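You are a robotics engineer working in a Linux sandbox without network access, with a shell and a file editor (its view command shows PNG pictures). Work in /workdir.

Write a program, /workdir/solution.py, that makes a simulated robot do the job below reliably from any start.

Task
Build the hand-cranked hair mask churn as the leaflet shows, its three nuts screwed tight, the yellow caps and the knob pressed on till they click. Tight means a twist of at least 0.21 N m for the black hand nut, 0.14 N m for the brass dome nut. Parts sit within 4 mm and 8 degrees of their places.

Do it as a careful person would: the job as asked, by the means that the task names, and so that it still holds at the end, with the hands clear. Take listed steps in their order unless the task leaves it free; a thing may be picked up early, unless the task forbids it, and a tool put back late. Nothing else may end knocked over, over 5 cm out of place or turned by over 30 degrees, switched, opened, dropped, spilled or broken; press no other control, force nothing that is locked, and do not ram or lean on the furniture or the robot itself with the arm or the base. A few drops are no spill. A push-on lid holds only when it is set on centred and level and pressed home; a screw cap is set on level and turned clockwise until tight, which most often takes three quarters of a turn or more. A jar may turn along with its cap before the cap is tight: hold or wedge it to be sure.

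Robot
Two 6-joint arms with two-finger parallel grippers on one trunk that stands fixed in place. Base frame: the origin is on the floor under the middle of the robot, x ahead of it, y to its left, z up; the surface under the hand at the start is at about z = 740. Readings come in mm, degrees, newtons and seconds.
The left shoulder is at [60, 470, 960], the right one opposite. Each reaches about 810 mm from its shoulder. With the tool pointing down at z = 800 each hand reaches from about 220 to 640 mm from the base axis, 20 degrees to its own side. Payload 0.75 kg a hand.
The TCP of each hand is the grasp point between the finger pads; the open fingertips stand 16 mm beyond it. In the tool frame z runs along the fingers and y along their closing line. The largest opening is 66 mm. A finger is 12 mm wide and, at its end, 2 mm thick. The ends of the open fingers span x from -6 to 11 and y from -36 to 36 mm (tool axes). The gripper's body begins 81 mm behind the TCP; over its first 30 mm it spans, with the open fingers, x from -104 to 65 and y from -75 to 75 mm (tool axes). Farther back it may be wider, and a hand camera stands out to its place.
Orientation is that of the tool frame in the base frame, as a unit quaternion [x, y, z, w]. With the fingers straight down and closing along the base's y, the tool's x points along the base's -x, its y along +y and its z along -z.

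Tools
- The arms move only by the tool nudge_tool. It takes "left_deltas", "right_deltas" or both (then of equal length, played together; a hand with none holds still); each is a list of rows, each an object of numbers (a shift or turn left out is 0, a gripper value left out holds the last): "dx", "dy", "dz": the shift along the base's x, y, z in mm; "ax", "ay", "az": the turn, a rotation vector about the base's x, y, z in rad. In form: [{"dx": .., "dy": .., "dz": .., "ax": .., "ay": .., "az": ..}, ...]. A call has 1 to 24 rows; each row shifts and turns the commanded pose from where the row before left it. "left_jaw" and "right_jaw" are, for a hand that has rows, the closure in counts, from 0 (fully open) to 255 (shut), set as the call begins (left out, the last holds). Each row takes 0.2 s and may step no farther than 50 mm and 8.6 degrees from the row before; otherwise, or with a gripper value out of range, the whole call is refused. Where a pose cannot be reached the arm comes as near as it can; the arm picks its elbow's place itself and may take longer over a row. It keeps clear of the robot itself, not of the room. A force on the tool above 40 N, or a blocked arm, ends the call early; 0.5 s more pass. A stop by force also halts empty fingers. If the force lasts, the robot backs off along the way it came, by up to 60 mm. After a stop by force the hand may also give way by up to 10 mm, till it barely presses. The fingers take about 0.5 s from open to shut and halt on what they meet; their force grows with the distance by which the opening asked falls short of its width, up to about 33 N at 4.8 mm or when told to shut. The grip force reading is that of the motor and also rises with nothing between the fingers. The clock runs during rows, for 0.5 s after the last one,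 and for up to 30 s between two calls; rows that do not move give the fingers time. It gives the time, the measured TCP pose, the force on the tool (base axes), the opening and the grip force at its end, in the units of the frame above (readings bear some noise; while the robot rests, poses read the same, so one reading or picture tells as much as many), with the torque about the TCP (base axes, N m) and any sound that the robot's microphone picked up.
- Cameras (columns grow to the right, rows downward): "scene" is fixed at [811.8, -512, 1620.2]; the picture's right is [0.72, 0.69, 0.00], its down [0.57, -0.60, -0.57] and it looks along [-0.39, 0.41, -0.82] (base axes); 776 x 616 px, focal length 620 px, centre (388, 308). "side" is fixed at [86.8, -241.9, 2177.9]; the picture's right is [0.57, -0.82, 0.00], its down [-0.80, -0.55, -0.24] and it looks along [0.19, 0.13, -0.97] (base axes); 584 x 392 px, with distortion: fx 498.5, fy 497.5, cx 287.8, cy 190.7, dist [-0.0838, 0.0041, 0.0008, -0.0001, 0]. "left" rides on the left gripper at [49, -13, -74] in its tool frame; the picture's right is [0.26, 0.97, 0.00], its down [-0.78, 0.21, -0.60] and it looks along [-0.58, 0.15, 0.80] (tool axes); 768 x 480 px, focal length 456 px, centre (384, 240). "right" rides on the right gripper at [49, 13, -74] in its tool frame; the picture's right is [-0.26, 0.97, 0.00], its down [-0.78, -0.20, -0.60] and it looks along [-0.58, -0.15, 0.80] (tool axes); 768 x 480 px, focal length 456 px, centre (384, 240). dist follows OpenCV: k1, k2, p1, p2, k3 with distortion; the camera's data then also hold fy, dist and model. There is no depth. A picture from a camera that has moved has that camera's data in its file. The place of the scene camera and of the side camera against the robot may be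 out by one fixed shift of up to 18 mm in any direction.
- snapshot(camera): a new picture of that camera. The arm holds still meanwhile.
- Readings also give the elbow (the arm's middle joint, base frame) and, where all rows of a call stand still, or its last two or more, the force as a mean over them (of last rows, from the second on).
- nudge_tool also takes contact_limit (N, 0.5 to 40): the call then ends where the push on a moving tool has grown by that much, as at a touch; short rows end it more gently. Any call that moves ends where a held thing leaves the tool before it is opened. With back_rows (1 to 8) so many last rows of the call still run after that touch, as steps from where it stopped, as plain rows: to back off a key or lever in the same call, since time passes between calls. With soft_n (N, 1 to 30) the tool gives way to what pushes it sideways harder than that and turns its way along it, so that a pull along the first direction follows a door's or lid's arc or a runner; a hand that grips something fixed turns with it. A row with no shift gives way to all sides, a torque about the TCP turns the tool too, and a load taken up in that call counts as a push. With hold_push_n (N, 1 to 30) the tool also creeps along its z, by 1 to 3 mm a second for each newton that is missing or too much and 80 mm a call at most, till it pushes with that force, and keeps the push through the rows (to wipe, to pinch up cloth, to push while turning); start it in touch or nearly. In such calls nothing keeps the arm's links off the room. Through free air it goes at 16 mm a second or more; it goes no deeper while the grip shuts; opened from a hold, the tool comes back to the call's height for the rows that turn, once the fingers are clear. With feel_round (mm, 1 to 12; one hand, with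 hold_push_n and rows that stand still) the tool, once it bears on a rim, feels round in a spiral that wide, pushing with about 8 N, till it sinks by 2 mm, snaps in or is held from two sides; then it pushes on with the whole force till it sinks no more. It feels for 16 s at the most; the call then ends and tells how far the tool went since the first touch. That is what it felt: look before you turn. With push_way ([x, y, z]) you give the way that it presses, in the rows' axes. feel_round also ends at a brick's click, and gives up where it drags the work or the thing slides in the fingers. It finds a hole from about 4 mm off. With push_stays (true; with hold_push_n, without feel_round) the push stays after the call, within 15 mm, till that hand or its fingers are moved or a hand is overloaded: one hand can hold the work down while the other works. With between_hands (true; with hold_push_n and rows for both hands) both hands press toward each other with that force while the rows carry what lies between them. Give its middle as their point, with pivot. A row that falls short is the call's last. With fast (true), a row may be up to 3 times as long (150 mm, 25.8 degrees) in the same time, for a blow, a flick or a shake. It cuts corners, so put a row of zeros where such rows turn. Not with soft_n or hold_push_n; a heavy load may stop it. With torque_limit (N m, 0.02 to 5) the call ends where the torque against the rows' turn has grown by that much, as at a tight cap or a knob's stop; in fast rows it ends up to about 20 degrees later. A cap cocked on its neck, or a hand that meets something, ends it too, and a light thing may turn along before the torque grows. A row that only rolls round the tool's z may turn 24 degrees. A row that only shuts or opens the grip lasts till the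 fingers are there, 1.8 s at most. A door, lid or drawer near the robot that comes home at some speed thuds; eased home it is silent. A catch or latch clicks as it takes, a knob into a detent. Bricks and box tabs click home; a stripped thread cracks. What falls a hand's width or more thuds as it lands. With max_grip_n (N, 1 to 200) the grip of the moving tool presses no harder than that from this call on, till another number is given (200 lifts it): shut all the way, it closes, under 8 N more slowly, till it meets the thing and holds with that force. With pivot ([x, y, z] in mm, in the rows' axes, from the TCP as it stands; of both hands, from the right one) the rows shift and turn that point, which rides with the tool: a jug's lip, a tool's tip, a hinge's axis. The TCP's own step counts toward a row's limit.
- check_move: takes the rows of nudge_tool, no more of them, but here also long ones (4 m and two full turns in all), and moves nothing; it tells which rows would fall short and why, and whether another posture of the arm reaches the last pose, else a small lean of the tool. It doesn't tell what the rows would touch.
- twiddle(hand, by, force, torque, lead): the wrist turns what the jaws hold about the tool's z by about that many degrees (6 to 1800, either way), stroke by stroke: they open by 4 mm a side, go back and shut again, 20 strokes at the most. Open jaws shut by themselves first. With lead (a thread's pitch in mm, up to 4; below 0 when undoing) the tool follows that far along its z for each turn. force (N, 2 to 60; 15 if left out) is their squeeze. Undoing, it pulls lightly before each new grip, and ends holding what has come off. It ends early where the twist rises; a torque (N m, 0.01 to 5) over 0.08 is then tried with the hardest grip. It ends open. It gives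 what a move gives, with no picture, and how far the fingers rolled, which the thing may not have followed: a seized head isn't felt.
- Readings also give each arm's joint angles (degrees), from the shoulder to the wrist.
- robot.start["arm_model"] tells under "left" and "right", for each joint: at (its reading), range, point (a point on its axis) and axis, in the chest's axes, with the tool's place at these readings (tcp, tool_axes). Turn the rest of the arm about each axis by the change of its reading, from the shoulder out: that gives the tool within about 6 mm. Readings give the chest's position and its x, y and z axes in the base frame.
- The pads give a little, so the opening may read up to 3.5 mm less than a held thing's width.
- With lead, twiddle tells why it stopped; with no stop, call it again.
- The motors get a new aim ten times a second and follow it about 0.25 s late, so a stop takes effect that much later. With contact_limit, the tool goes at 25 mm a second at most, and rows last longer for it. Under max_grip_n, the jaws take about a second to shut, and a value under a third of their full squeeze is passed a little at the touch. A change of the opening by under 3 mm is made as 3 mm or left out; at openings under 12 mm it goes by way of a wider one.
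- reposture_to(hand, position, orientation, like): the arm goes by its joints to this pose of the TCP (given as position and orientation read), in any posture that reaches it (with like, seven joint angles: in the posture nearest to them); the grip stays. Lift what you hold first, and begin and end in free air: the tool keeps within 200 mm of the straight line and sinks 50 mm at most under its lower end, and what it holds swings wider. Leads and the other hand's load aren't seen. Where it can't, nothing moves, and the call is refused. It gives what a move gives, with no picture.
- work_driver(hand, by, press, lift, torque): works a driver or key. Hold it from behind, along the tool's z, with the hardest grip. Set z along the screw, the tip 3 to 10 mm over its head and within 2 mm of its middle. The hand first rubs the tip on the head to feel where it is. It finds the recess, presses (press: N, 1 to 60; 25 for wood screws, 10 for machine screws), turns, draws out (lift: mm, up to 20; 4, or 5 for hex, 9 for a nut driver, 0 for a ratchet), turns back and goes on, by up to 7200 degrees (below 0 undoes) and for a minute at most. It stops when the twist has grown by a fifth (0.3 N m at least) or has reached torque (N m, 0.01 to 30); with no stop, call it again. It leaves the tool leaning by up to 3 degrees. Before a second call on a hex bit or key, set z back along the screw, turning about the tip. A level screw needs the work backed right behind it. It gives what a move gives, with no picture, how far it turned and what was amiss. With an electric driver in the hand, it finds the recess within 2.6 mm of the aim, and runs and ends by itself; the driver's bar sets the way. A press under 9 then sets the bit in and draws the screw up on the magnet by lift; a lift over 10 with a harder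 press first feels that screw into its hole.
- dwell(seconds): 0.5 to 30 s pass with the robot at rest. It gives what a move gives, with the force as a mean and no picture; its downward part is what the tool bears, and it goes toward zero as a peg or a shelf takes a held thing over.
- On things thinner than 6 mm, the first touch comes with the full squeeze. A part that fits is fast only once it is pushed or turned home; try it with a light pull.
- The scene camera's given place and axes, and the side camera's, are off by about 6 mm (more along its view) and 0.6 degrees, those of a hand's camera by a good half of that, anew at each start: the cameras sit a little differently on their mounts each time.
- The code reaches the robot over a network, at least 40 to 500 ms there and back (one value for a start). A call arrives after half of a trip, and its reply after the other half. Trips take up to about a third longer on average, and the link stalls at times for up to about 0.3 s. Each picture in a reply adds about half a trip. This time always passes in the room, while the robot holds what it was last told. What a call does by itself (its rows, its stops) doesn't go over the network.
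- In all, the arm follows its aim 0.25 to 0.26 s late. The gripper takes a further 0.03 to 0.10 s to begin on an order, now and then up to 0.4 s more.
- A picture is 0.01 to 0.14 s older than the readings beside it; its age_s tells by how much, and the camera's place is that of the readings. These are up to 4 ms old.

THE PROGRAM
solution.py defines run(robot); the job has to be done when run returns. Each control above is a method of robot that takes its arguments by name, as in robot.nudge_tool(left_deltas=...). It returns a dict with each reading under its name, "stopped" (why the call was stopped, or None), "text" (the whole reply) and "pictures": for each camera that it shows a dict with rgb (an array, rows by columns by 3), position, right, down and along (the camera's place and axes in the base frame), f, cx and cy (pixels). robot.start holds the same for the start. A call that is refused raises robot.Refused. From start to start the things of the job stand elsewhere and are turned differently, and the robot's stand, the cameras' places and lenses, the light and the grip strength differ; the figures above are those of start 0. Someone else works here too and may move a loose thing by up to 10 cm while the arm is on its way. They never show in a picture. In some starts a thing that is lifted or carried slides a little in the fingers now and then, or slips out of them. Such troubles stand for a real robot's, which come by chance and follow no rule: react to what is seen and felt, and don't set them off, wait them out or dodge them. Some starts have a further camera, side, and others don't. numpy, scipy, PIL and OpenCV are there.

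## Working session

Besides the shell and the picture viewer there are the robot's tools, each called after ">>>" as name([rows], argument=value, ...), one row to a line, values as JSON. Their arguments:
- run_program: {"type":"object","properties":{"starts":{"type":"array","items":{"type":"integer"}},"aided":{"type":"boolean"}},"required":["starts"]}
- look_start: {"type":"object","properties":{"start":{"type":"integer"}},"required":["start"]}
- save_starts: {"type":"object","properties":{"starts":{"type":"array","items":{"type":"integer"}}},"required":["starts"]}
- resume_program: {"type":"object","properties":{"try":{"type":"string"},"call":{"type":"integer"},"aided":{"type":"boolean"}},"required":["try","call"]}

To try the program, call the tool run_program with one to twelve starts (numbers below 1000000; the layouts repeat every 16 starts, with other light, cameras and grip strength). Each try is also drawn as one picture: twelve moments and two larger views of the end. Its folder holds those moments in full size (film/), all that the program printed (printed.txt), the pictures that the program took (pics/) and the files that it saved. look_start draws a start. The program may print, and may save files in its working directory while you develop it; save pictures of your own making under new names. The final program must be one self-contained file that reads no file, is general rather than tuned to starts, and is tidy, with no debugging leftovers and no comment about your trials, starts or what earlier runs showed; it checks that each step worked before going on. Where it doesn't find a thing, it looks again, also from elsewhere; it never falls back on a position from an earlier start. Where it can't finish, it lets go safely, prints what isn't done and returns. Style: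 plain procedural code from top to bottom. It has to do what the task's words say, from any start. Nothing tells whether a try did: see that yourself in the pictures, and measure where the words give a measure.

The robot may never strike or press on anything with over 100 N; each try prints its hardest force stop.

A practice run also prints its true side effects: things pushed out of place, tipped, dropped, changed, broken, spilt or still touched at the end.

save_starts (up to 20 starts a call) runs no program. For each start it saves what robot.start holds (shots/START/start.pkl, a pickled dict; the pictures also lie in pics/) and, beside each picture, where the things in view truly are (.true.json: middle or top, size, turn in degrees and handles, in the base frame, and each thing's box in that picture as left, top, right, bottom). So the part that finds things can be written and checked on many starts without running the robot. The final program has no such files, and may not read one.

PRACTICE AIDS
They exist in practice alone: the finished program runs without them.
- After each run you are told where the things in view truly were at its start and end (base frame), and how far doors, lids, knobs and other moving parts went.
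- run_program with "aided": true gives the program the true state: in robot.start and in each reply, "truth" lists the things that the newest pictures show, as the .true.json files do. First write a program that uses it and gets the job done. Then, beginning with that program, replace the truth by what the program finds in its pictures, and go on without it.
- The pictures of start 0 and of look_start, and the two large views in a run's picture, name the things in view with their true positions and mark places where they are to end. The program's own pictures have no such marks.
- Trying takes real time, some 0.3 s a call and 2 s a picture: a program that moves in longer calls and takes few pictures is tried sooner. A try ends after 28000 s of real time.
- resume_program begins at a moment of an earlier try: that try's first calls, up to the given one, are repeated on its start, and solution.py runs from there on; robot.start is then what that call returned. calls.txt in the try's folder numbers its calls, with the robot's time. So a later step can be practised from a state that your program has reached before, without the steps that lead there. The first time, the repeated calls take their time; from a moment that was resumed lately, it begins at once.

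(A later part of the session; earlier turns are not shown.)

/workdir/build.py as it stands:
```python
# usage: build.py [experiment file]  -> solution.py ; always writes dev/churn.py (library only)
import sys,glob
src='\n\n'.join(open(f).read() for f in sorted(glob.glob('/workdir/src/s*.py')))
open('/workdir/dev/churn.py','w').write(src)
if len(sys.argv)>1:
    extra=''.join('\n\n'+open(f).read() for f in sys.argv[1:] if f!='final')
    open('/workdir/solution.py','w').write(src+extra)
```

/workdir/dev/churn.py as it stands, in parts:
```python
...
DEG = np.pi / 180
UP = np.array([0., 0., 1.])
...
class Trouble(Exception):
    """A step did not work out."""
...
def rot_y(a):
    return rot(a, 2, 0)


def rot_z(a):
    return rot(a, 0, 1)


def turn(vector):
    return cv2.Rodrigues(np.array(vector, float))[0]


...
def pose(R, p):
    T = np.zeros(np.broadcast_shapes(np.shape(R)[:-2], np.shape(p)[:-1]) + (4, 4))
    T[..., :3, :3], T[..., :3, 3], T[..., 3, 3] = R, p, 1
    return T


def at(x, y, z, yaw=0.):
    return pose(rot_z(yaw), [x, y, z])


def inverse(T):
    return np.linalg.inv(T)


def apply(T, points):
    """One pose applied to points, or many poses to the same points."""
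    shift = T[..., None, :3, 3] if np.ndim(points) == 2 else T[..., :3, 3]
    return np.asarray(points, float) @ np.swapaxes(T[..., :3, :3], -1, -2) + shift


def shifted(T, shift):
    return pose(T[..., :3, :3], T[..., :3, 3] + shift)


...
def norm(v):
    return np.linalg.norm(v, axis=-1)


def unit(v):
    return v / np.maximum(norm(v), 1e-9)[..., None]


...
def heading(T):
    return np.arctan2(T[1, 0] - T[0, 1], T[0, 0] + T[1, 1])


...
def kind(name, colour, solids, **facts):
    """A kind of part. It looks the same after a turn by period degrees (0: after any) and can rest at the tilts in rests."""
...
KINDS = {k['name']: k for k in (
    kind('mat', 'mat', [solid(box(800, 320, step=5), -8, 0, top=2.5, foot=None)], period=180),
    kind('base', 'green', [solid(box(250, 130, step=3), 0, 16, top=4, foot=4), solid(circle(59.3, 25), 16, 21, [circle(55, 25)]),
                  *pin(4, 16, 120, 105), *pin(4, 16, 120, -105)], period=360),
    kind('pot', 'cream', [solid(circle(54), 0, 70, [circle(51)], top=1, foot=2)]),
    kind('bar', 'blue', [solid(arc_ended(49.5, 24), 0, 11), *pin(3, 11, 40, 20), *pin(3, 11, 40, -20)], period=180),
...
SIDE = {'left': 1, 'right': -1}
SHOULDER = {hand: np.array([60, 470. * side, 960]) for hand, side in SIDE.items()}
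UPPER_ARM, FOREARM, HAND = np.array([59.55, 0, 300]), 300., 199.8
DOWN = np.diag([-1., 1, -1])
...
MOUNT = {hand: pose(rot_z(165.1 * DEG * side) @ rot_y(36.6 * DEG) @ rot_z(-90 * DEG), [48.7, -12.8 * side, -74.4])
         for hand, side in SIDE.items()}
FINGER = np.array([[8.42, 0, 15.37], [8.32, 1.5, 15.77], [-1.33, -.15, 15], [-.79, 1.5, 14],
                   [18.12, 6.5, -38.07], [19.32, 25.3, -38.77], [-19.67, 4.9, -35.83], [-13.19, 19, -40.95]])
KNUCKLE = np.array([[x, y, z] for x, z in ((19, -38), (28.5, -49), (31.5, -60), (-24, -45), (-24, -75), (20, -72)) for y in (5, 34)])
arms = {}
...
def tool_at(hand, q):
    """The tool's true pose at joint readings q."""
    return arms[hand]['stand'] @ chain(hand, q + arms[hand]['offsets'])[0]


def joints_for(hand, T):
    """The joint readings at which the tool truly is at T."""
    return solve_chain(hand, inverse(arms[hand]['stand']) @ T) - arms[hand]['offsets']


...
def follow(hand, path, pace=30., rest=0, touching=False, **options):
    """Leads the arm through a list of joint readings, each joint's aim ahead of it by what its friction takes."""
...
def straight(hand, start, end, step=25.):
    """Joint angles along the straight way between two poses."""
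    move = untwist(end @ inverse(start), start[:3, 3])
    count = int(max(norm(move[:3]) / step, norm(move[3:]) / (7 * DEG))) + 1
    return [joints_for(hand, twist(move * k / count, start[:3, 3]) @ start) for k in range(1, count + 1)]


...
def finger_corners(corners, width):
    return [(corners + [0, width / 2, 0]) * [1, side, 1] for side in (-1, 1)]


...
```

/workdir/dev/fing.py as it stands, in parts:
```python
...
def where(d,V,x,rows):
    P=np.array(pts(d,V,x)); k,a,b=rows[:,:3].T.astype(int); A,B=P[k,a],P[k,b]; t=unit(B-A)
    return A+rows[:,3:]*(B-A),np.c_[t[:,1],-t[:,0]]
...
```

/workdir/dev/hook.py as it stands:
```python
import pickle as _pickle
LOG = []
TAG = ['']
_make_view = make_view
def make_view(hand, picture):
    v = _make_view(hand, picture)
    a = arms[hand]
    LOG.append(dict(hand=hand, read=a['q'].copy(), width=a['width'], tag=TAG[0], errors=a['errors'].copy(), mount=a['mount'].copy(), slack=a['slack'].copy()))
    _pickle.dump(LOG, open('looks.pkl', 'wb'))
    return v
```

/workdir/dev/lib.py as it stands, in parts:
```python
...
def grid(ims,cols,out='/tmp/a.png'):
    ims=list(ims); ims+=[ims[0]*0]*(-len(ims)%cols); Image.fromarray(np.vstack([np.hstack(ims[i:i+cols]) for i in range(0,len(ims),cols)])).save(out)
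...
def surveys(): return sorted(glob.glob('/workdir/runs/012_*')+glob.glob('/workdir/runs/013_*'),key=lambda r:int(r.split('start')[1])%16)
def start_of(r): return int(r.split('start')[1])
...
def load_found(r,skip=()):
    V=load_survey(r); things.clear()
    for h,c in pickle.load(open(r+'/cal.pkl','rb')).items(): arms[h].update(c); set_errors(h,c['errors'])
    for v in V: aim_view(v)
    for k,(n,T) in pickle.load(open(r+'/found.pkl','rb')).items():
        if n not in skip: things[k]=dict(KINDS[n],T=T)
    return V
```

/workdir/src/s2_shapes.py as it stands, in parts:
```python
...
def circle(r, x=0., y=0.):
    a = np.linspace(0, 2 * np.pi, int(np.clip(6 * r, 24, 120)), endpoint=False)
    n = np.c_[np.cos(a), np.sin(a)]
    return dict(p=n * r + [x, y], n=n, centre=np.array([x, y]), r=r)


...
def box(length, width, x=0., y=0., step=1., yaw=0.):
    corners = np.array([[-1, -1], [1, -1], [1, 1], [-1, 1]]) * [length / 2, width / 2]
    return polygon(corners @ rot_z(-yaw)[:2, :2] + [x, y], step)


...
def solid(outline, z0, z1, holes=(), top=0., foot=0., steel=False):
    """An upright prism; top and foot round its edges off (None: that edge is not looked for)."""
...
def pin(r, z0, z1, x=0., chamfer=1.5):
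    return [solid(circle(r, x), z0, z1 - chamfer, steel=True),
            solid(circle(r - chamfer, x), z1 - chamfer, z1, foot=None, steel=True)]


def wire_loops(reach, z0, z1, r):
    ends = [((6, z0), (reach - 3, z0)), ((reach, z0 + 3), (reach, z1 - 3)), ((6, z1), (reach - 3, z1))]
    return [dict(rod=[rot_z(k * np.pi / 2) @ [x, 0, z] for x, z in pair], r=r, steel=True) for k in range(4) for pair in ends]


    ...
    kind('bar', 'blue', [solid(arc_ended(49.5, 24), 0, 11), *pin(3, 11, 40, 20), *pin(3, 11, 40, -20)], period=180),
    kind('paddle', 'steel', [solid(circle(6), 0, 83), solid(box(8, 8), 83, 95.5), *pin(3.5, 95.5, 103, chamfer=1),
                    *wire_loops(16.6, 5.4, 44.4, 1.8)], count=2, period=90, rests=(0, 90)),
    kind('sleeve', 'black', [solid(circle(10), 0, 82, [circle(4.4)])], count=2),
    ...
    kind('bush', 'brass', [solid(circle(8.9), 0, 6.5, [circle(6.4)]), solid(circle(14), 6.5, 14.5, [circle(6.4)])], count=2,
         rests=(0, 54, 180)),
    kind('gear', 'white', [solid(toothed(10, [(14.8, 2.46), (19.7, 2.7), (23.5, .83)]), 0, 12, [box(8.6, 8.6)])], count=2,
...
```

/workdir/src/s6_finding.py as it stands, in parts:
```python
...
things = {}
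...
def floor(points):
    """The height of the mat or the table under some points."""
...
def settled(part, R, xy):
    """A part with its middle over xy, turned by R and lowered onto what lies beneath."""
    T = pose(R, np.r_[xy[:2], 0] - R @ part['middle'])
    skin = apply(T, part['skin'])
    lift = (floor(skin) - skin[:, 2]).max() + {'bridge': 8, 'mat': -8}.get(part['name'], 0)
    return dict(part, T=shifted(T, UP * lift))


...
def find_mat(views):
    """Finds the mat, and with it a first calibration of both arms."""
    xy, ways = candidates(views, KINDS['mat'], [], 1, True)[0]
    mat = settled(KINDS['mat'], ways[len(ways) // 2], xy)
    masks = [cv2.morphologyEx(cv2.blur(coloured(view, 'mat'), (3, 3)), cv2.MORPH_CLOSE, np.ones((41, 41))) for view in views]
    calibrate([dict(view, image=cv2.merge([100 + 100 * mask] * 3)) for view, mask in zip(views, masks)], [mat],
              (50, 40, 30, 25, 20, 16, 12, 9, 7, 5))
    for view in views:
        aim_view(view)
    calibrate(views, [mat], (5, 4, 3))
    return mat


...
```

View /tmp/a.png

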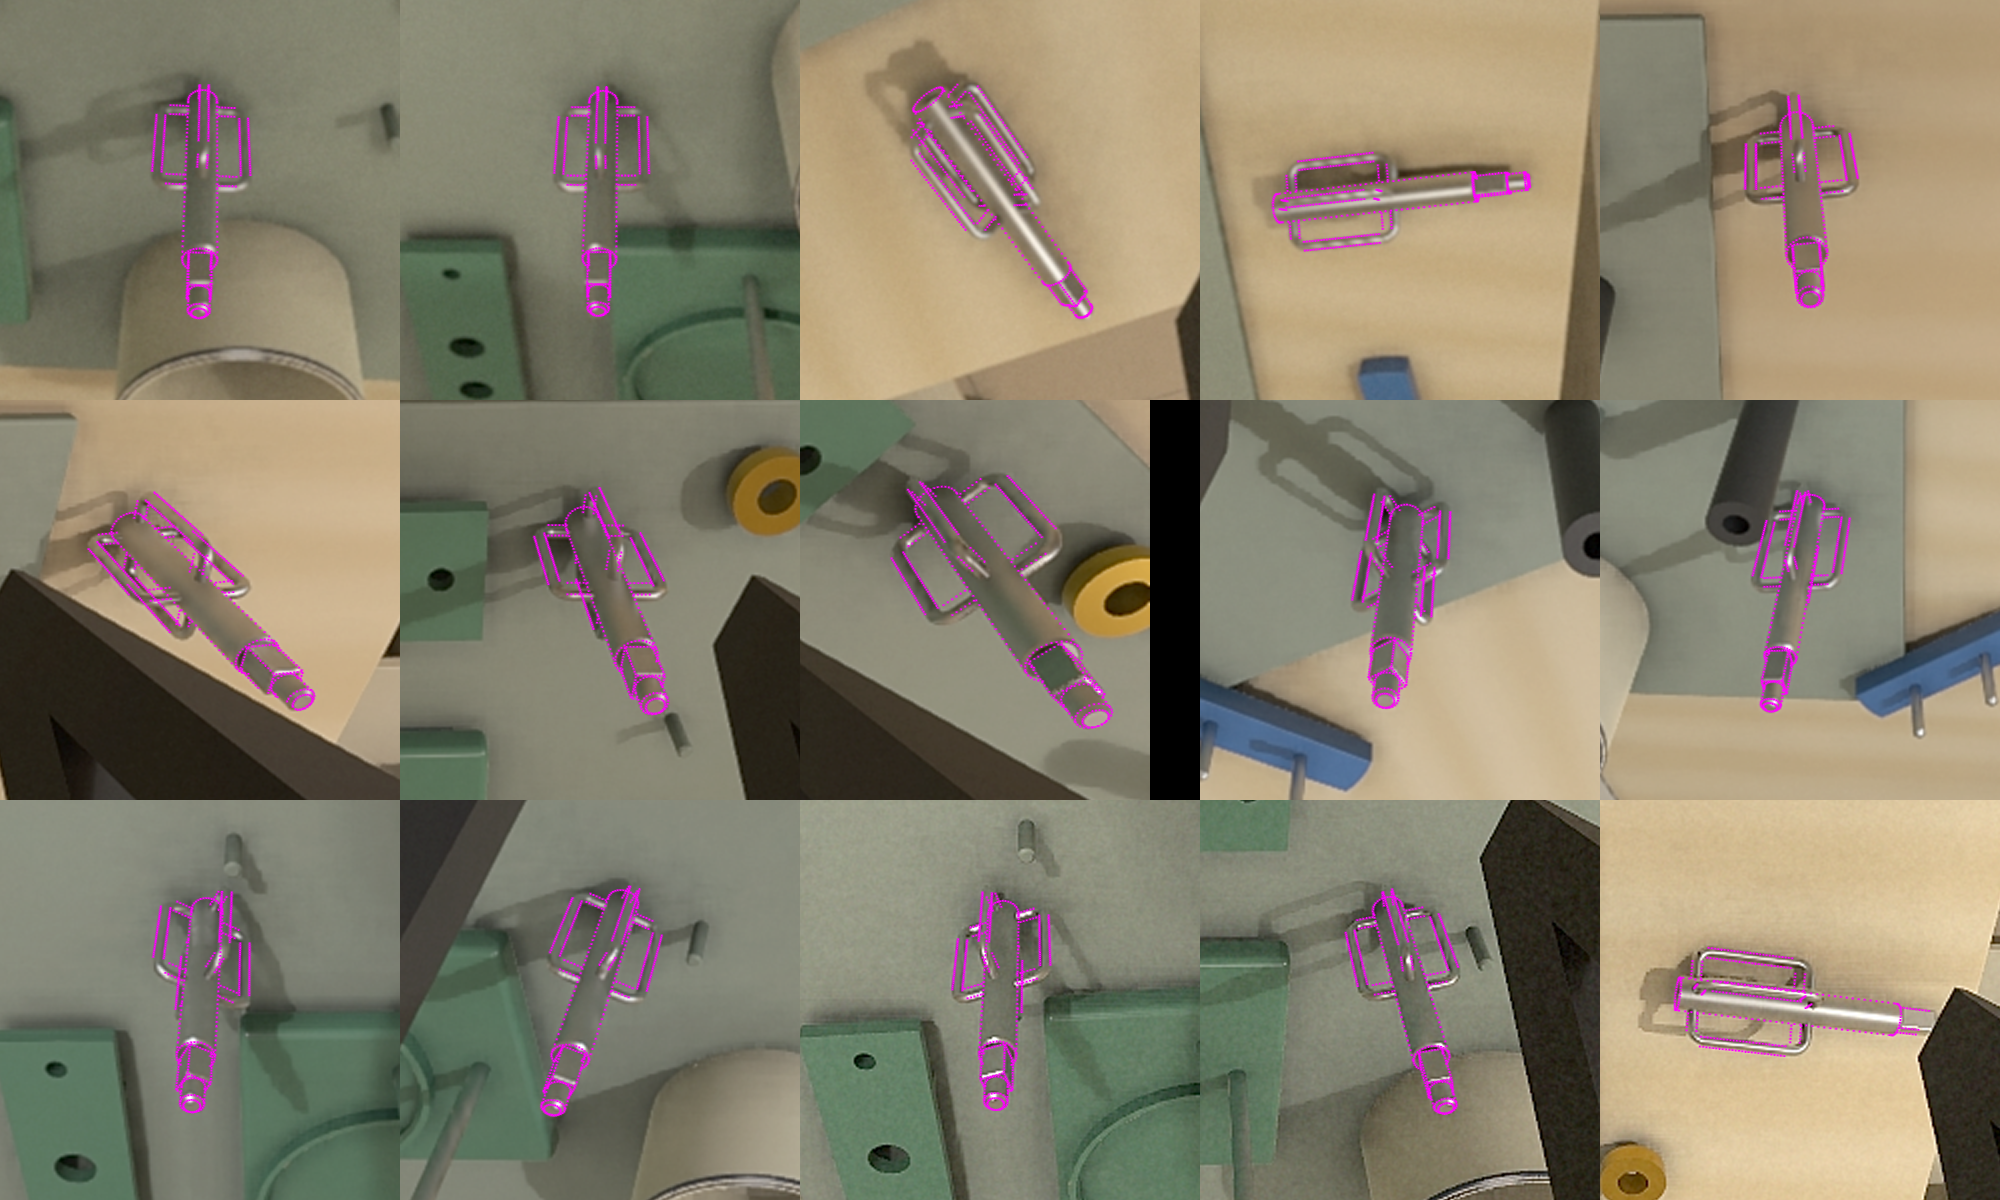

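```bash
cd /workdir && python3 - <<'E'
s=open('src/s2_shapes.py').read()
s=s.replace("[solid(circle(6), 0, 83), solid(box(8, 8), 83, 95.5), *pin(3.5, 95.5, 103, chamfer=1),","[solid(circle(5.9), 0, 82), solid(box(7.8, 7.8), 82, 95), *pin(3.5, 95, 103, chamfer=1),")
s=s.replace("wire_loops(16.6, 5.4, 44.4, 1.8)","wire_loops(16.5, 6, 44.6, 1.8)")
s=s.replace("rests=(0, 54, 180)","rests=(0, 54, 90, 180)")
open('src/s2_shapes.py','w').write(s)
E
python3 build.py; cd dev; export OMP_NUM_THREADS=1; (python3 t_find.py 0 1 2 3 4 5 6 7 > /tmp/o1 2>&1 & python3 t_find.py 8 9 10 11 12 13 14 15 > /tmp/o2 2>&1; wait); cat /tmp/o1 /tmp/o2
```

```text
96 50  [nut 0.54 t28]
97 45 
98 45 
99 44  BAD cap [-0. -1. -2.] t6/0 y0
100 46 
1108 50 
101 45 
102 41 
103 46 
104 46 
105 42 
106 44 
107 38 
2109 46  BAD cap [-2. -1. -2.] t7/0 y0
3118 40  BAD bush [-4. -1. -2.] t0/0 y0 BAD gear [ 4.  1. -2.] t0/0 y0
4127 45 
```

```bash
cd /workdir; ls runs/012_start96; head -8 runs/012_start96/calls.txt | cut -c1-200; tail -2 runs/012_start96/calls.txt | cut -c1-200
cat > /tmp/t.py <<'E'
import sys; sys.path.insert(0,'/workdir/dev')
from lib import *
ims=[Image.open(f'/workdir/shots/{s}/pics/000_scene.png').convert('RGB').resize((582,462)) for s in (1,3,4,9,12,13)]
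grid([np.array(i) for i in ims],3)
E
python3 /tmp/t.py
```

```text
cal.pkl
calls.txt
film
film.png
found.pkl
looks.pkl
meas.pkl
pics
printed.txt
solution.py
1 3.6 s nudge_tool
2 9.0 s nudge_tool
3 9.7 s nudge_tool
4 12.3 s nudge_tool
5 12.4 s snapshot
6 15.8 s nudge_tool
7 15.8 s snapshot
8 19.1 s nudge_tool
46 91.2 s snapshot
47 96.0 s nudge_tool
```

View /tmp/a.png

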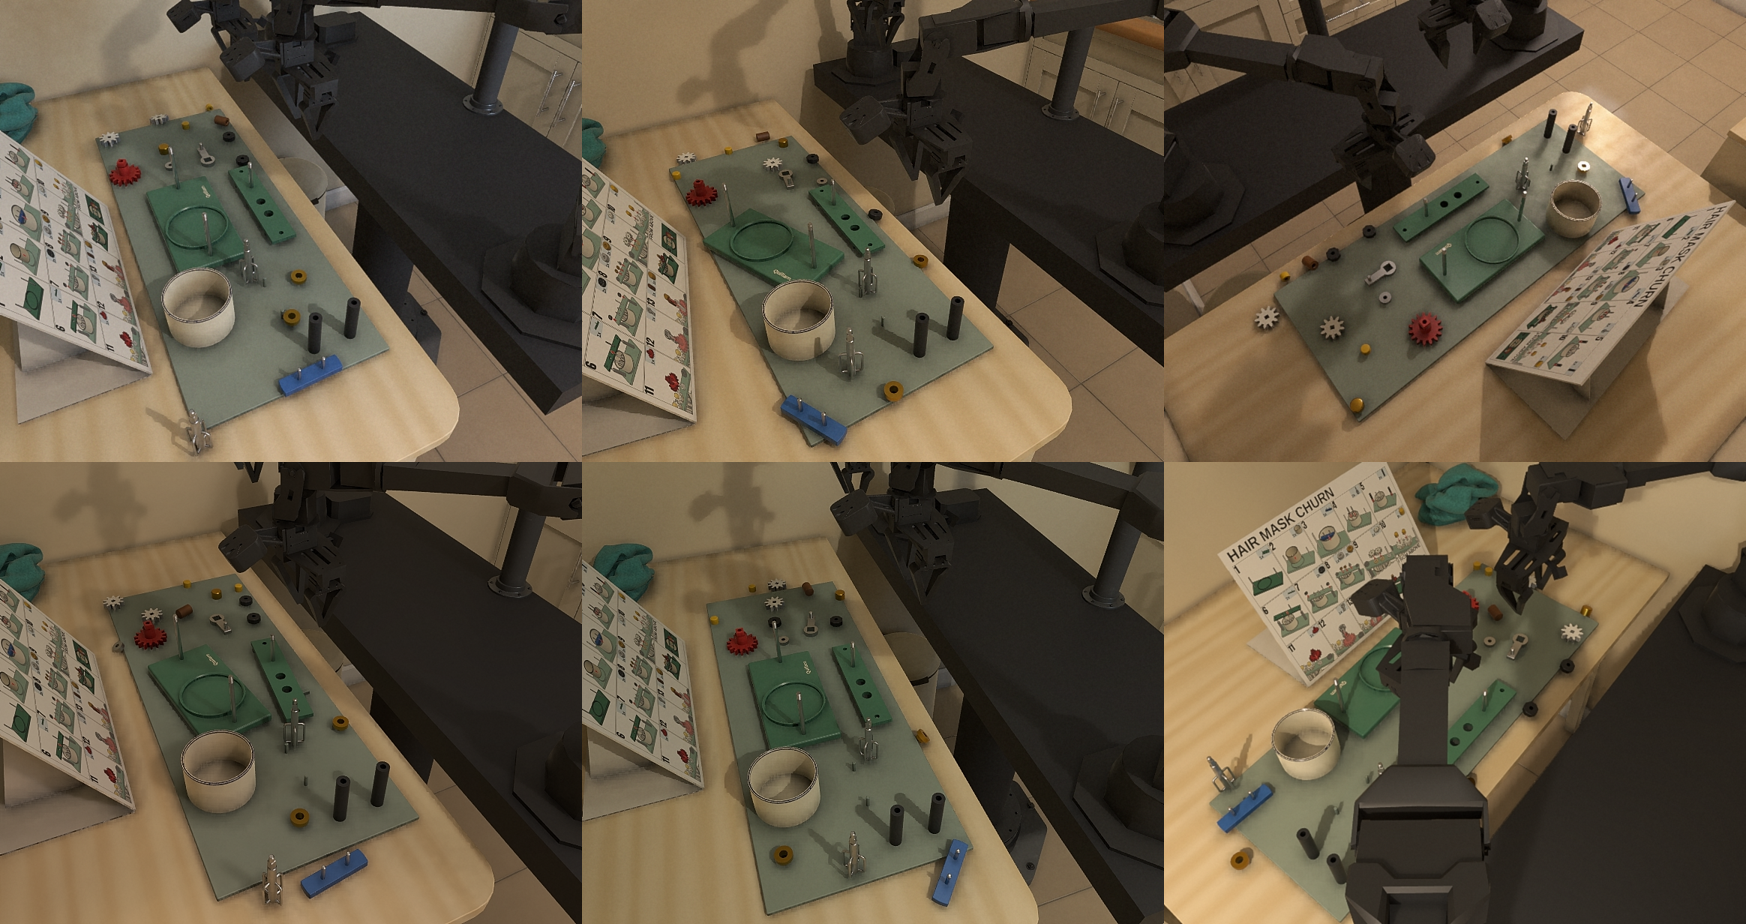

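```bash
cd /workdir && cat > src/s7_planning.py <<'E'
# ---------------------------------------------------------------- planning

def block(low, high, step=11.):
    axes = [np.linspace(a, b, int((b - a) / step) + 2) for a, b in zip(low, high)]
    points = np.stack(np.meshgrid(*axes), -1).reshape(-1, 3)
    return points[((points == low) | (points == high)).any(1)]


def wireframe(corners, step):
    return np.vstack([np.linspace(a, b, int(norm(b - a) / step) + 2) for i, a in enumerate(corners) for b in corners[:i]])


def thinned(points, cell):
    return points[np.unique(np.round(points / cell), axis=0, return_index=True)[1]]


BODY = thinned(np.vstack([block([-24, -75, -115], [24, 75, -81]), block([-35, -35, -240], [35, 35, -81]),
                          block([-104, -28, -135], [-30, 28, -84]), block([24, -25, -98], [66, 25, -70])]), 8)
CLAW = np.vstack([FINGER, thinned(wireframe(FINGER, 2), 4), thinned(wireframe(KNUCKLE, 4), 8)])
MAP_CORNER, MAP_CELL = np.array([0., -800.]), 2.
MAP = np.stack(np.meshgrid(np.arange(450), np.arange(800), indexing='ij'), -1) * MAP_CELL + MAP_CORNER
# The ribs and pegs of the mat, on which parts are laid out.
HOLDERS = kind('holders', 'mat', [solid(box(8, 58, u, 103), 0, 8) for u in (-90, 90)] +
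               [solid(circle(4, u, v), 0, 30) for u, v in ((200, 28), (275, 28), (350, 48), (350, 113))])
REACH = 588.
PARK = {hand: pose(DOWN, [290, 400 * side, 1040]) for hand, side in SIDE.items()}
# Where a kind is gripped: x, y, height of the fingertips, how far they reach past its axis, width, step of the closing direction.
HOLDS = {'base': [(x, 0, z, 10, 8, 15) for x in (105, -105) for z in (40, 70, 95)],
         'pot': [(0, y, 48, 10, 3, 15) for y in (52.5, -52.5)],
         'bar': [(x, 0, 22, 9, 6, 15) for x in (20, -20)],
         'paddle': [(0, 0, 62, 8, 12, 15)],
         'sleeve': [(0, 0, 58, 10, 20, 15)],
         'bridge': [(x, 0, -3, 7, 50, 180) for x in (-5, -15, 5)],
         'nut': [(0, 0, z, 5, 28, 15) for z in (3, 6)],
         'collar': [(0, 0, z, 3, 24, 15) for z in (1, 3)],
         'bush': [(0, 0, z, 3, 28, 15) for z in (7, 9)],
         'gear': [(0, 0, z, 4, 47, 36) for z in (2, 4)],
         'cap': [(0, 0, z, 5, 18, 15) for z in (2, 4)],
         'big gear': [(0, 0, 16, 8, 24, 15)],
         'crank': [(0, 0, z, 4, 32, 15) for z in (1, 3)],
         'knob': [(0, 0, 12, 6, 22, 15)],
         'dome nut': [(0, 0, z, 6, 24, 15) for z in (3, 6)]}


def grasps(name, tilts=np.arange(-35, 101, 5)):
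    """The tool's poses in a part's frame at which it can be gripped, and a cost for each. A tilt above 0 lowers the camera."""
    found, costs = [], []
    for x, y, low, past, _, step in HOLDS[name]:
        yaws = np.arange(0, 360, step) + 90 * (name == 'gear')
        tilt, yaw = (a.ravel() * DEG for a in np.meshgrid(tilts, yaws))
        R = rot_y(-tilt) @ DOWN
        centre = np.outer(low + past * np.cos(tilt) + 5 * np.abs(np.sin(tilt)), UP) + [0, y, 0]
        found.append(pose(rot_z(yaw), [x, 0, 0]) @ pose(R, centre - R @ [3, 0, 15.5 - past]))
        costs.append(np.abs(tilt / DEG - 12) / 30 + .5 * (low > HOLDS[name][0][2]) + np.abs(x - HOLDS[name][0][0]) / 30 * (name == 'bridge'))
    return np.vstack(found), np.concatenate(costs)


def opening(name):
    return min(max(HOLDS[name][0][4] + 12, 18), 66)


def cells(points):
    index = np.round((points[..., :2] - MAP_CORNER) / MAP_CELL).astype(int)
    return np.clip(index[..., 0], 0, MAP.shape[0] - 1), np.clip(index[..., 1], 0, MAP.shape[1] - 1)


def heights(parts):
    """A map of the heights of the table, the leaflet, the wall and some parts."""
    H = np.float32(floor(MAP))
    if 'mat' in things:
        x, y = np.moveaxis(MAP - things['mat']['T'][:2, 3], -1, 0)
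        H[(x > 260) | (x < -230)] = 790
        H = np.maximum(H, np.where((x > 195) & (np.abs(y) < 270), 770 + 1.3 * (x - 195), 0), dtype=np.float32)
        H[y < -622] = 2000
        parts = [*parts, dict(HOLDERS, T=things['mat']['T'])]
    shapes = []
    for part in parts:
        for s in part['solids'] * (part['name'] != 'mat'):
            rim = s['rod'] if 'rod' in s else [np.r_[p, z] for p in s['outline']['p'][::2] for z in (s['z0'], s['z1'])]
            points = apply(part['T'], np.array(rim))
            shapes.append((points[:, 2].max(), points, 'rod' in s or any(hole.get('r', 0) > 30 for hole in s['holes'])))
    drawn = np.zeros_like(H)
    for top, points, hollow in sorted(shapes, key=lambda shape: shape[0]):
        hull = cv2.convexHull(np.int32((points[:, 1::-1] - MAP_CORNER[::-1]) / MAP_CELL * 16))
        if hollow:
            cv2.polylines(drawn, [hull], True, top, 1, shift=4)
        else:
            cv2.fillConvexPoly(drawn, hull, top, shift=4)
    return np.maximum(H, drawn)


def grown(H, margin):
    size = 2 * round(margin / MAP_CELL) + 1
    return cv2.dilate(H, cv2.getStructuringElement(cv2.MORPH_ELLIPSE, (size, size)))


def headroom(H, T, points):
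    """For each pose, how far the lowest of some points that ride with it lies above a map of heights."""
    W = apply(T, points)
    return (W[..., 2] - H[cells(W)]).min(-1)


def strain(hand, T):
    """How awkward tool poses are for an arm; infinite where it cannot take them."""
    q = joints_for(hand, T) / DEG
    wrist = norm(apply(inverse(arms[hand]['stand']) @ T, [0, 0, -HAND]) - SHOULDER[hand])
    able = ((wrist < REACH) & (wrist > 230) & (q[..., 1] < 67) & (q[..., 2] < 160) & (np.abs(q[..., 3]) < 115) & (q[..., 4] > 18) &
            (q[..., 4] < 118) & (np.abs(q[..., 5]) < 160))
    cost = ((np.maximum(wrist - 535, 0) / 35) ** 2 + (q[..., 3] / 70) ** 2 + (q[..., 5] / 110) ** 2 +
            (np.maximum(45 - q[..., 4], 0) / 20) ** 2)
    return np.where(able, cost, np.inf)


def grip_costs(hand, T, part, others, rise):
    """What it costs to grip a part among others with the tool at each of the poses T, and to go up from there by rise."""
    cost = np.maximum(strain(hand, T), strain(hand, shifted(T, UP * rise)) - 1.5)
    able = np.flatnonzero(np.isfinite(cost))
    fingers = np.vstack(finger_corners(CLAW, opening(part['name'])))
    around, every = heights(others), heights([*others, part])
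    for H, points, least, penalty in ((grown(every, 2), fingers, 0, np.inf), (grown(every, 8), BODY, 5, np.inf),
                                      (grown(around, 5), fingers, -.1, 1.), (grown(around, 16), BODY, 14, .7)):
        for batch in np.array_split(able, len(able) // 400 + 1):
            cost[batch] += np.where(headroom(H, T[batch], points) < least, penalty, 0)
        able = able[np.isfinite(cost[able])]
    return cost


def apart(key):
    return [part for name, part in things.items() if name != key]


def turned(T, period):
    """The poses that look like T for a part with this period."""
    return T @ pose(rot_z(np.arange(0, 360, period or 15) * DEG), np.zeros(3))


def plan_grip(key, start, goals, rise, hands=SIDE, tilts=np.arange(-35, 101, 5)):
    """The cost, hand and grasp that best take a part from its pose start to one of some goals, and that goal."""
    part, best = things[key], (np.inf,)
    G, own = grasps(part['name'], tilts)
    for hand in hands:
        cost = own + grip_costs(hand, start @ G, dict(part, T=start), apart(key), 50)
        able = np.flatnonzero(np.isfinite(cost))
        if len(able):
            T = (goals[:, None] @ G[able]).reshape(-1, 4, 4)
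            total = cost[able] + 1.5 * grip_costs(hand, T, dict(part, T=goals[0]), apart(key), rise).reshape(len(goals), -1)
            i, j = np.unravel_index(total.argmin(), total.shape)
            best = min(best, (total[i, j], hand, G[able[j]], goals[i]), key=lambda plan: plan[0])
    return best


def travel(hand, T, jaw=None):
    """Takes a hand, with what it holds, to a pose by the lowest way that clears everything."""
    arm = arms[hand]
    points = np.vstack([BODY, *finger_corners(CLAW[::3], max(arm['width'], jaw or 0))])
    if arm['held']:
        points = np.vstack([points, apply(arm['grip'], things[arm['held']]['skin'])])
    H = grown(heights(apart(arm['held'])), 14)
    ways = []
    for up, down, via in np.ndindex(5, 5, 2):
        ends = shifted(arm['T'], UP * up * 35), shifted(T, UP * down * 35)
        middle = [shifted(PARK[hand], [70, -200 * SIDE[hand], 0])] * via
        q = joints_for(hand, np.array([ends[0], *middle, ends[1]]))
        if (up == 0 or np.isfinite(strain(hand, ends[0]))) and (down == 0 or np.isfinite(strain(hand, ends[1]))):
            ways.append((up + down + 4 * via, up, down, ends, q))
    best = (-np.inf,)
    for _, up, down, ends, q in sorted(ways, key=lambda way: way[0]):
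        samples = np.vstack([np.linspace(a, b, int(np.abs(b - a).max() / (2.5 * DEG)) + 2) for a, b in zip(q, q[1:])])
        room = headroom(H, np.array([tool_at(hand, sample) for sample in samples]), points).min()
        best = max(best, (room, up, down, ends, q), key=lambda way: way[0])
        if room > 18:
            break
    room, up, down, ends, q = best
    if room < 0:
        raise Trouble(f'the {hand} hand has no clear way')
    path = straight(hand, arm['T'], ends[0]) * (up > 0) + list(q[1:]) + straight(hand, ends[1], T) * (down > 0)
    if follow(hand, path, pace=24 if arm['held'] else 36, rest=1, jaw=jaw)['stopped']:
        raise Trouble(f'the {hand} hand was stopped on its way')


def park(hand):
    if norm(arms[hand]['T'][:3, 3] - PARK[hand][:3, 3]) > 15:
        travel(hand, PARK[hand])


def other(hand):
    return 'left' if hand == 'right' else 'right'


def sighting(hand, point, yaw, distance):
    """The pose, as upright as the arm's reach allows, from which a hand's camera sees a point."""
    outwards = unit(np.r_[point[:2] - SHOULDER[hand][:2], 0])
    R = np.array([turn(np.cross(outwards, UP) * tilt * DEG) for tilt in range(0, 60, 5)]) @ rot_z(-SIDE[hand] * yaw * DEG) @ DOWN
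    T = pose(R, point - R @ apply(MOUNT[hand], distance * unit(np.array([0, -.2, 1]))))
    able = np.flatnonzero(strain(hand, T) < 4)
    return T[able[0]] if len(able) else None
E
python3 - <<'E'
s=open('/workdir/src/s6_finding.py').read()
s=s.replace("""    mat = settled(KINDS['mat'], ways[len(ways) // 2], xy)
""","""    mat = settled(KINDS['mat'], ways[len(ways) // 2], xy)
""")
open('/workdir/src/s6_finding.py','w').write(s)
E
python3 build.py; cd dev; export OMP_NUM_THREADS=1; cat > t_plan.py <<'E'
from lib import *
import time
PL=[('pot',25,16,15),('bar',25,19,75),('paddle',5,30,70),('paddle 2',45,30,70),('sleeve',-105,16,110),('sleeve 2',105,16,110),('bridge',0,98,45),('nut',-105,106,30),('nut 2',105,106,30),('collar',-45,106,75),('bush',5,99.5,45),('bush 2',45,99.5,45),
 ('gear',5,114,35),('gear 2',45,114,35),('cap',5,126,25),('cap 2',45,126,25),('big gear',-45,114,70),('crank',-45,148,35),('dome nut',-45,158,25),('knob',-45,158,30)]
for i in sys.argv[1:]:
    r=surveys()[int(i)]; load_found(r); m=things['mat']['T']; flip=heading(things['base']['T'])<0
    B=things['base']['T']=at(m[0,3]+2,25 if flip else -25,748,(-90 if flip else 90)*DEG); s=''; t0=time.time()
    for key,u,z,rise in PL:
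        p=things[key]; goal=B@at(u,45*(key=='knob'),z,90*DEG*(key in('crank','gear')))
        tilts=[0] if 'nut' in key else np.arange(-35,101,5)
        b=plan_grip(key,p['T'],turned(goal,p['period']),rise,tilts=np.array(tilts))
        if np.isfinite(b[0]):
            G=b[2]; s+=f" {key}:{b[1][0].upper()}{np.degrees(np.arctan2(-G[2,0],-G[2,2])):.0f}({b[0]:.1f})"; p['T']=b[3]
        else: s+=f' {key}:---'; p['T']=goal
    print(start_of(r),round(time.time()-t0),s,flush=True)
E
(python3 t_plan.py 0 1 2 3 4 6 7 > /tmp/o1 2>&1 & python3 t_plan.py 8 9 10 11 12 13 14 15 > /tmp/o2 2>&1; wait); cat /tmp/o1 /tmp/o2
```

```text
96 6  pot:L25(0.7) bar:L20(2.3) paddle:--- paddle 2:L20(0.6) sleeve:L55(7.6) sleeve 2:L10(0.4) bridge:R10(3.1) nut:R-0(0.7) nut 2:--- collar:R20(2.3) bush:R20(2.0) bush 2:L20(1.9) gear:R15(2.0) gear 2:R-30(6.0) cap:R20(1.8) cap 2:R30(2.8) big gear:R15(0.2) crank:R15(1.1) dome nut:--- knob:R55(7.0)
97 6  pot:L15(0.6) bar:L20(3.1) paddle:L25(1.4) paddle 2:L20(0.8) sleeve:L55(8.0) sleeve 2:L10(0.5) bridge:--- nut:R-0(0.4) nut 2:--- collar:R15(1.2) bush:L25(2.3) bush 2:L20(1.6) gear:R15(1.1) gear 2:R20(4.9) cap:R20(1.9) cap 2:R65(5.3) big gear:R15(0.9) crank:R15(1.8) dome nut:--- knob:R50(3.8)
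98 7  pot:L20(0.5) bar:L20(1.8) paddle:L25(2.7) paddle 2:L15(1.3) sleeve:L55(7.7) sleeve 2:L5(0.8) bridge:--- nut:--- nut 2:--- collar:R25(1.5) bush:L25(1.8) bush 2:L20(1.7) gear:R15(1.7) gear 2:R20(4.3) cap:R20(2.2) cap 2:R30(2.0) big gear:R10(3.2) crank:R20(2.2) dome nut:--- knob:R55(3.8)
99 6  pot:L25(1.4) bar:--- paddle:L30(1.6) paddle 2:L40(4.5) sleeve:L10(0.5) sleeve 2:--- bridge:--- nut:L-0(3.0) nut 2:--- collar:L35(3.0) bush:L35(3.7) bush 2:L30(4.5) gear:R35(2.6) gear 2:R30(3.3) cap:R35(1.8) cap 2:R30(2.2) big gear:R50(5.6) crank:R45(4.6) dome nut:--- knob:---
100 7  pot:L20(0.4) bar:L20(1.7) paddle:L25(2.3) paddle 2:L20(0.8) sleeve:--- sleeve 2:L10(0.3) bridge:R20(2.9) nut:R-0(0.7) nut 2:--- collar:R10(0.5) bush:L30(2.1) bush 2:L35(2.9) gear:R15(3.0) gear 2:R20(5.3) cap:R20(1.4) cap 2:--- big gear:R15(2.9) crank:R15(1.2) dome nut:--- knob:---
101 6  pot:L20(0.5) bar:L20(2.2) paddle:L30(2.0) paddle 2:L20(0.9) sleeve:L55(7.8) sleeve 2:L10(0.7) bridge:--- nut:R-0(0.5) nut 2:--- collar:R10(0.3) bush:L30(2.0) bush 2:L20(1.9) gear:R15(1.7) gear 2:R20(4.2) cap:R20(0.8) cap 2:R30(2.5) big gear:R10(4.5) crank:--- dome nut:--- knob:R50(4.2)
102 6  pot:L20(0.5) bar:L20(1.8) paddle:L30(2.0) paddle 2:L50(7.5) sleeve:L55(7.4) sleeve 2:L5(0.6) bridge:--- nut:R-0(0.9) nut 2:--- collar:R25(2.4) bush:L30(2.5) bush 2:L20(1.6) gear:R15(2.2) gear 2:R20(5.7) cap:R20(1.4) cap 2:R30(1.8) big gear:R20(0.7) crank:R15(1.6) dome nut:--- knob:R50(6.4)
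103 6  pot:L25(1.1) bar:--- paddle:L35(2.8) paddle 2:L25(2.0) sleeve:--- sleeve 2:L15(0.7) bridge:R25(4.8) nut:R-0(2.5) nut 2:--- collar:R25(2.1) bush:L30(2.7) bush 2:L25(2.5) gear:R30(5.0) gear 2:--- cap:R30(2.6) cap 2:R35(2.8) big gear:--- crank:R20(1.8) dome nut:--- knob:R70(7.3)
104 7  pot:L20(0.5) bar:L20(1.9) paddle:L30(2.8) paddle 2:L20(0.7) sleeve:L55(7.7) sleeve 2:L10(0.3) bridge:R20(3.2) nut:R-0(0.7) nut 2:--- collar:R10(0.8) bush:R25(1.9) bush 2:L20(1.6) gear:R15(2.2) gear 2:R-30(6.0) cap:R20(1.8) cap 2:R30(2.8) big gear:R10(4.4) crank:R15(1.3) dome nut:--- knob:R80(6.8)
105 8  pot:L10(0.1) bar:L20(2.0) paddle:L20(1.0) paddle 2:L10(0.3) sleeve:L40(5.8) sleeve 2:L-0(0.5) bridge:--- nut:R-0(0.8) nut 2:--- collar:R40(3.5) bush:L20(1.6) bush 2:L10(1.0) gear:R10(0.7) gear 2:R15(2.1) cap:R15(1.7) cap 2:R20(2.5) big gear:R10(1.6) crank:R10(1.3) dome nut:R-0(1.8) knob:R55(3.9)
106 7  pot:L15(0.5) bar:L20(2.3) paddle:L25(1.9) paddle 2:L20(1.2) sleeve:L55(7.9) sleeve 2:L5(0.6) bridge:--- nut:--- nut 2:--- collar:R15(1.1) bush:L25(2.6) bush 2:L20(1.9) gear:R15(2.0) gear 2:R20(4.4) cap:R20(1.4) cap 2:R30(2.8) big gear:R20(2.3) crank:R10(1.4) dome nut:--- knob:R55(5.2)
107 7  pot:L20(0.4) bar:L20(3.1) paddle:L25(1.7) paddle 2:L20(1.5) sleeve:L55(8.3) sleeve 2:L5(0.6) bridge:--- nut:R-0(0.4) nut 2:--- collar:R10(0.8) bush:L25(2.2) bush 2:L20(1.5) gear:R15(2.2) gear 2:R20(3.5) cap:R20(1.5) cap 2:R25(1.7) big gear:R15(0.8) crank:R25(2.5) dome nut:--- knob:R55(5.1)
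2109 6  pot:L20(0.5) bar:L20(2.0) paddle:L20(0.5) paddle 2:L30(2.4) sleeve:L5(0.3) sleeve 2:--- bridge:--- nut:--- nut 2:--- collar:R35(3.2) bush:L20(2.8) bush 2:R40(3.3) gear:R30(2.5) gear 2:R20(2.7) cap:R30(2.4) cap 2:R20(1.0) big gear:--- crank:R35(3.9) dome nut:--- knob:R50(4.3)
3118 6  pot:L20(0.5) bar:L20(3.0) paddle:L25(1.7) paddle 2:L20(0.9) sleeve:--- sleeve 2:L10(0.4) bridge:R20(2.9) nut:R-0(0.7) nut 2:--- collar:R10(0.3) bush:L25(2.1) bush 2:L20(2.2) gear:R-25(7.0) gear 2:R-20(8.6) cap:R20(2.0) cap 2:R30(2.7) big gear:R15(3.3) crank:R15(0.9) dome nut:--- knob:R80(7.5)
4127 6  pot:L15(0.6) bar:L-15(4.7) paddle:L25(1.1) paddle 2:L15(1.5) sleeve:L45(7.3) sleeve 2:L5(0.7) bridge:--- nut:R-0(1.5) nut 2:--- collar:R10(1.0) bush:L70(8.1) bush 2:L20(1.3) gear:R15(1.2) gear 2:R20(5.0) cap:R20(2.3) cap 2:R25(1.8) big gear:R15(0.3) crank:R15(1.8) dome nut:--- knob:R35(2.1)
```

```bash
cd /workdir; cat dev/old_trim.txt; cat dev/x12.py dev/x13.py | cut -c1-260; head -c 2500 runs/010_start1/printed.txt
```

```text
def lowered(hand, point, z):
    """The joint angles at which the shoulder alone has brought a point of the tool to height z."""
    q = arms[hand]['q'].copy()
    for _ in range(2):
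        T, points, axes = chain(hand, q)
        p = apply(T, point)
        q[1] += (z - p[2]) / np.cross(axes[1], p - points[1])[2]
    return q


def trim(hand, point, target, within=.45, tries=7):
    """Shifts the hand sideways till lowering the shoulder would bring a point of the tool onto the target."""
    for _ in range(tries):
        T, points, axes = chain(hand, lowered(hand, point, target[2]))
        p = apply(T, point)
        miss = (target - p)[:2]
        if norm(miss) < within:
            break
        J = np.cross(axes, p - points).T
        J = (J - np.outer(J[:, 1], J[2] / J[2, 1]))[:2] * TRIM_EASE
        follow(hand, [arms[hand]['q'] + TRIM_EASE * (np.linalg.pinv(J) @ miss)])
    return norm(miss)


import pickle
def run(r):
    global robot
    robot = r
    start_arms(); L=[]
    rd=lambda rep,h: pose(Rotation.from_quat(rep[h+'_orientation']).as_matrix(),rep[h+'_position'])
    cmd={h:rd(r.start,h) for h in SIDE}
    def to(Ts,tag,rest=0,**kw):
        n=max(int(max(norm(m[:3])/40,norm(m[3:])/.13))+1 for m in [untwist(Ts[h]@inverse(cmd[h]),cmd[h][:3,3]) for h in SIDE])
        rep=note(r.nudge_tool(**{h+'_deltas':[row(untwist(Ts[h]@inverse(cmd[h]),cmd[h][:3,3])/n)]*n+[row([0])]*rest for h in SIDE}))
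        cmd.update(Ts); L.append((tag,{h:(joints_for(h,cmd[h]),arms[h]['read'].copy(),arms[h]['force']) for h in SIDE}))
    rng=np.random.default_rng(0)
    T0={'right':pose(turn(np.cross(unit(np.array([440,330,0.])),UP)*.3)@rot_z(.5)@DOWN,[500,-130,930]),'left':pose(rot_z(-1.5)@DOWN,[420,180,950])}
    to(T0,'init',2); q0={h:joints_for(h,T0[h]) for h in SIDE}; bias={h:q0[h]-arms[h]['read'] for h in SIDE}
    A=np.array([.5,1.3,.8,.8,.8,.7])*DEG
    for k in range(150):
        Ts={}
        for h in SIDE:
            q=arms[h]['read']; Ts[h]=tool_at(h,q+bias[h]+A*np.clip(rng.uniform(-1,1,6)+.4*(q0[h]-q)/DEG,-1.2,1.2))
        to(Ts,'rand')
    pickle.dump(L,open('log.pkl','wb'))
def run(r):
    global robot
    robot = r
    start_arms(); rng=np.random.default_rng(0)
    park = {h: pose(DOWN, [300, 400 * SIDE[h], 1040]) for h in SIDE}
    for h in ('right', 'left'): jgo(h, park[h])
    np.set_printoptions(linewidth=220,formatter={'float':lambda v:'%4.1f'%v})
    for h in SIDE:
        n=0
        while n<9:
            p=np.array([rng.uniform(380,520),SIDE[h]*rng.uniform(-40,200),950]); T=pose(tool_frame(h,p,rng.uniform(-3,3),rng.uniform(0,.5)),p)
            if not reachable(h,T): continue
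            n+=1; jgo(h,shifted(T,UP*30)); go(h,T); e0=(arms[h]['T'][:3,3]-p); pt=np.array([0,0,20.]); tg=apply(arms[h]['T'],pt)+np.r_[rng.normal(0,2,2),-6]; es=[]
            for k in range(7):
                es.append(trim(h,pt,tg,.45,1))
                if es[-1]<.45: break
            if n%2: follow(h,[lowered(h,pt,tg[2])],pace=3)
            else:
                U=tool_at(h,lowered(h,pt,tg[2])); go(h,pose(arms[h]['T'][:3,:3],apply(U,pt)-arms[h]['T'][:3,:3]@pt),pace=3)
            e1=apply(arms[h]['T'],pt)-tg; f=arms[h]['force']
            follow(h,[lowered(h,pt,tg[2]-6)],pace=3,contact_limit=6)
            print(h[0],n%2,'go',e0,'trim',np.array(es),'end',e1,'on',apply(arms[h]['T'],pt)-tg, f, arms[h]['force'])
        jgo(h,park[h])
```

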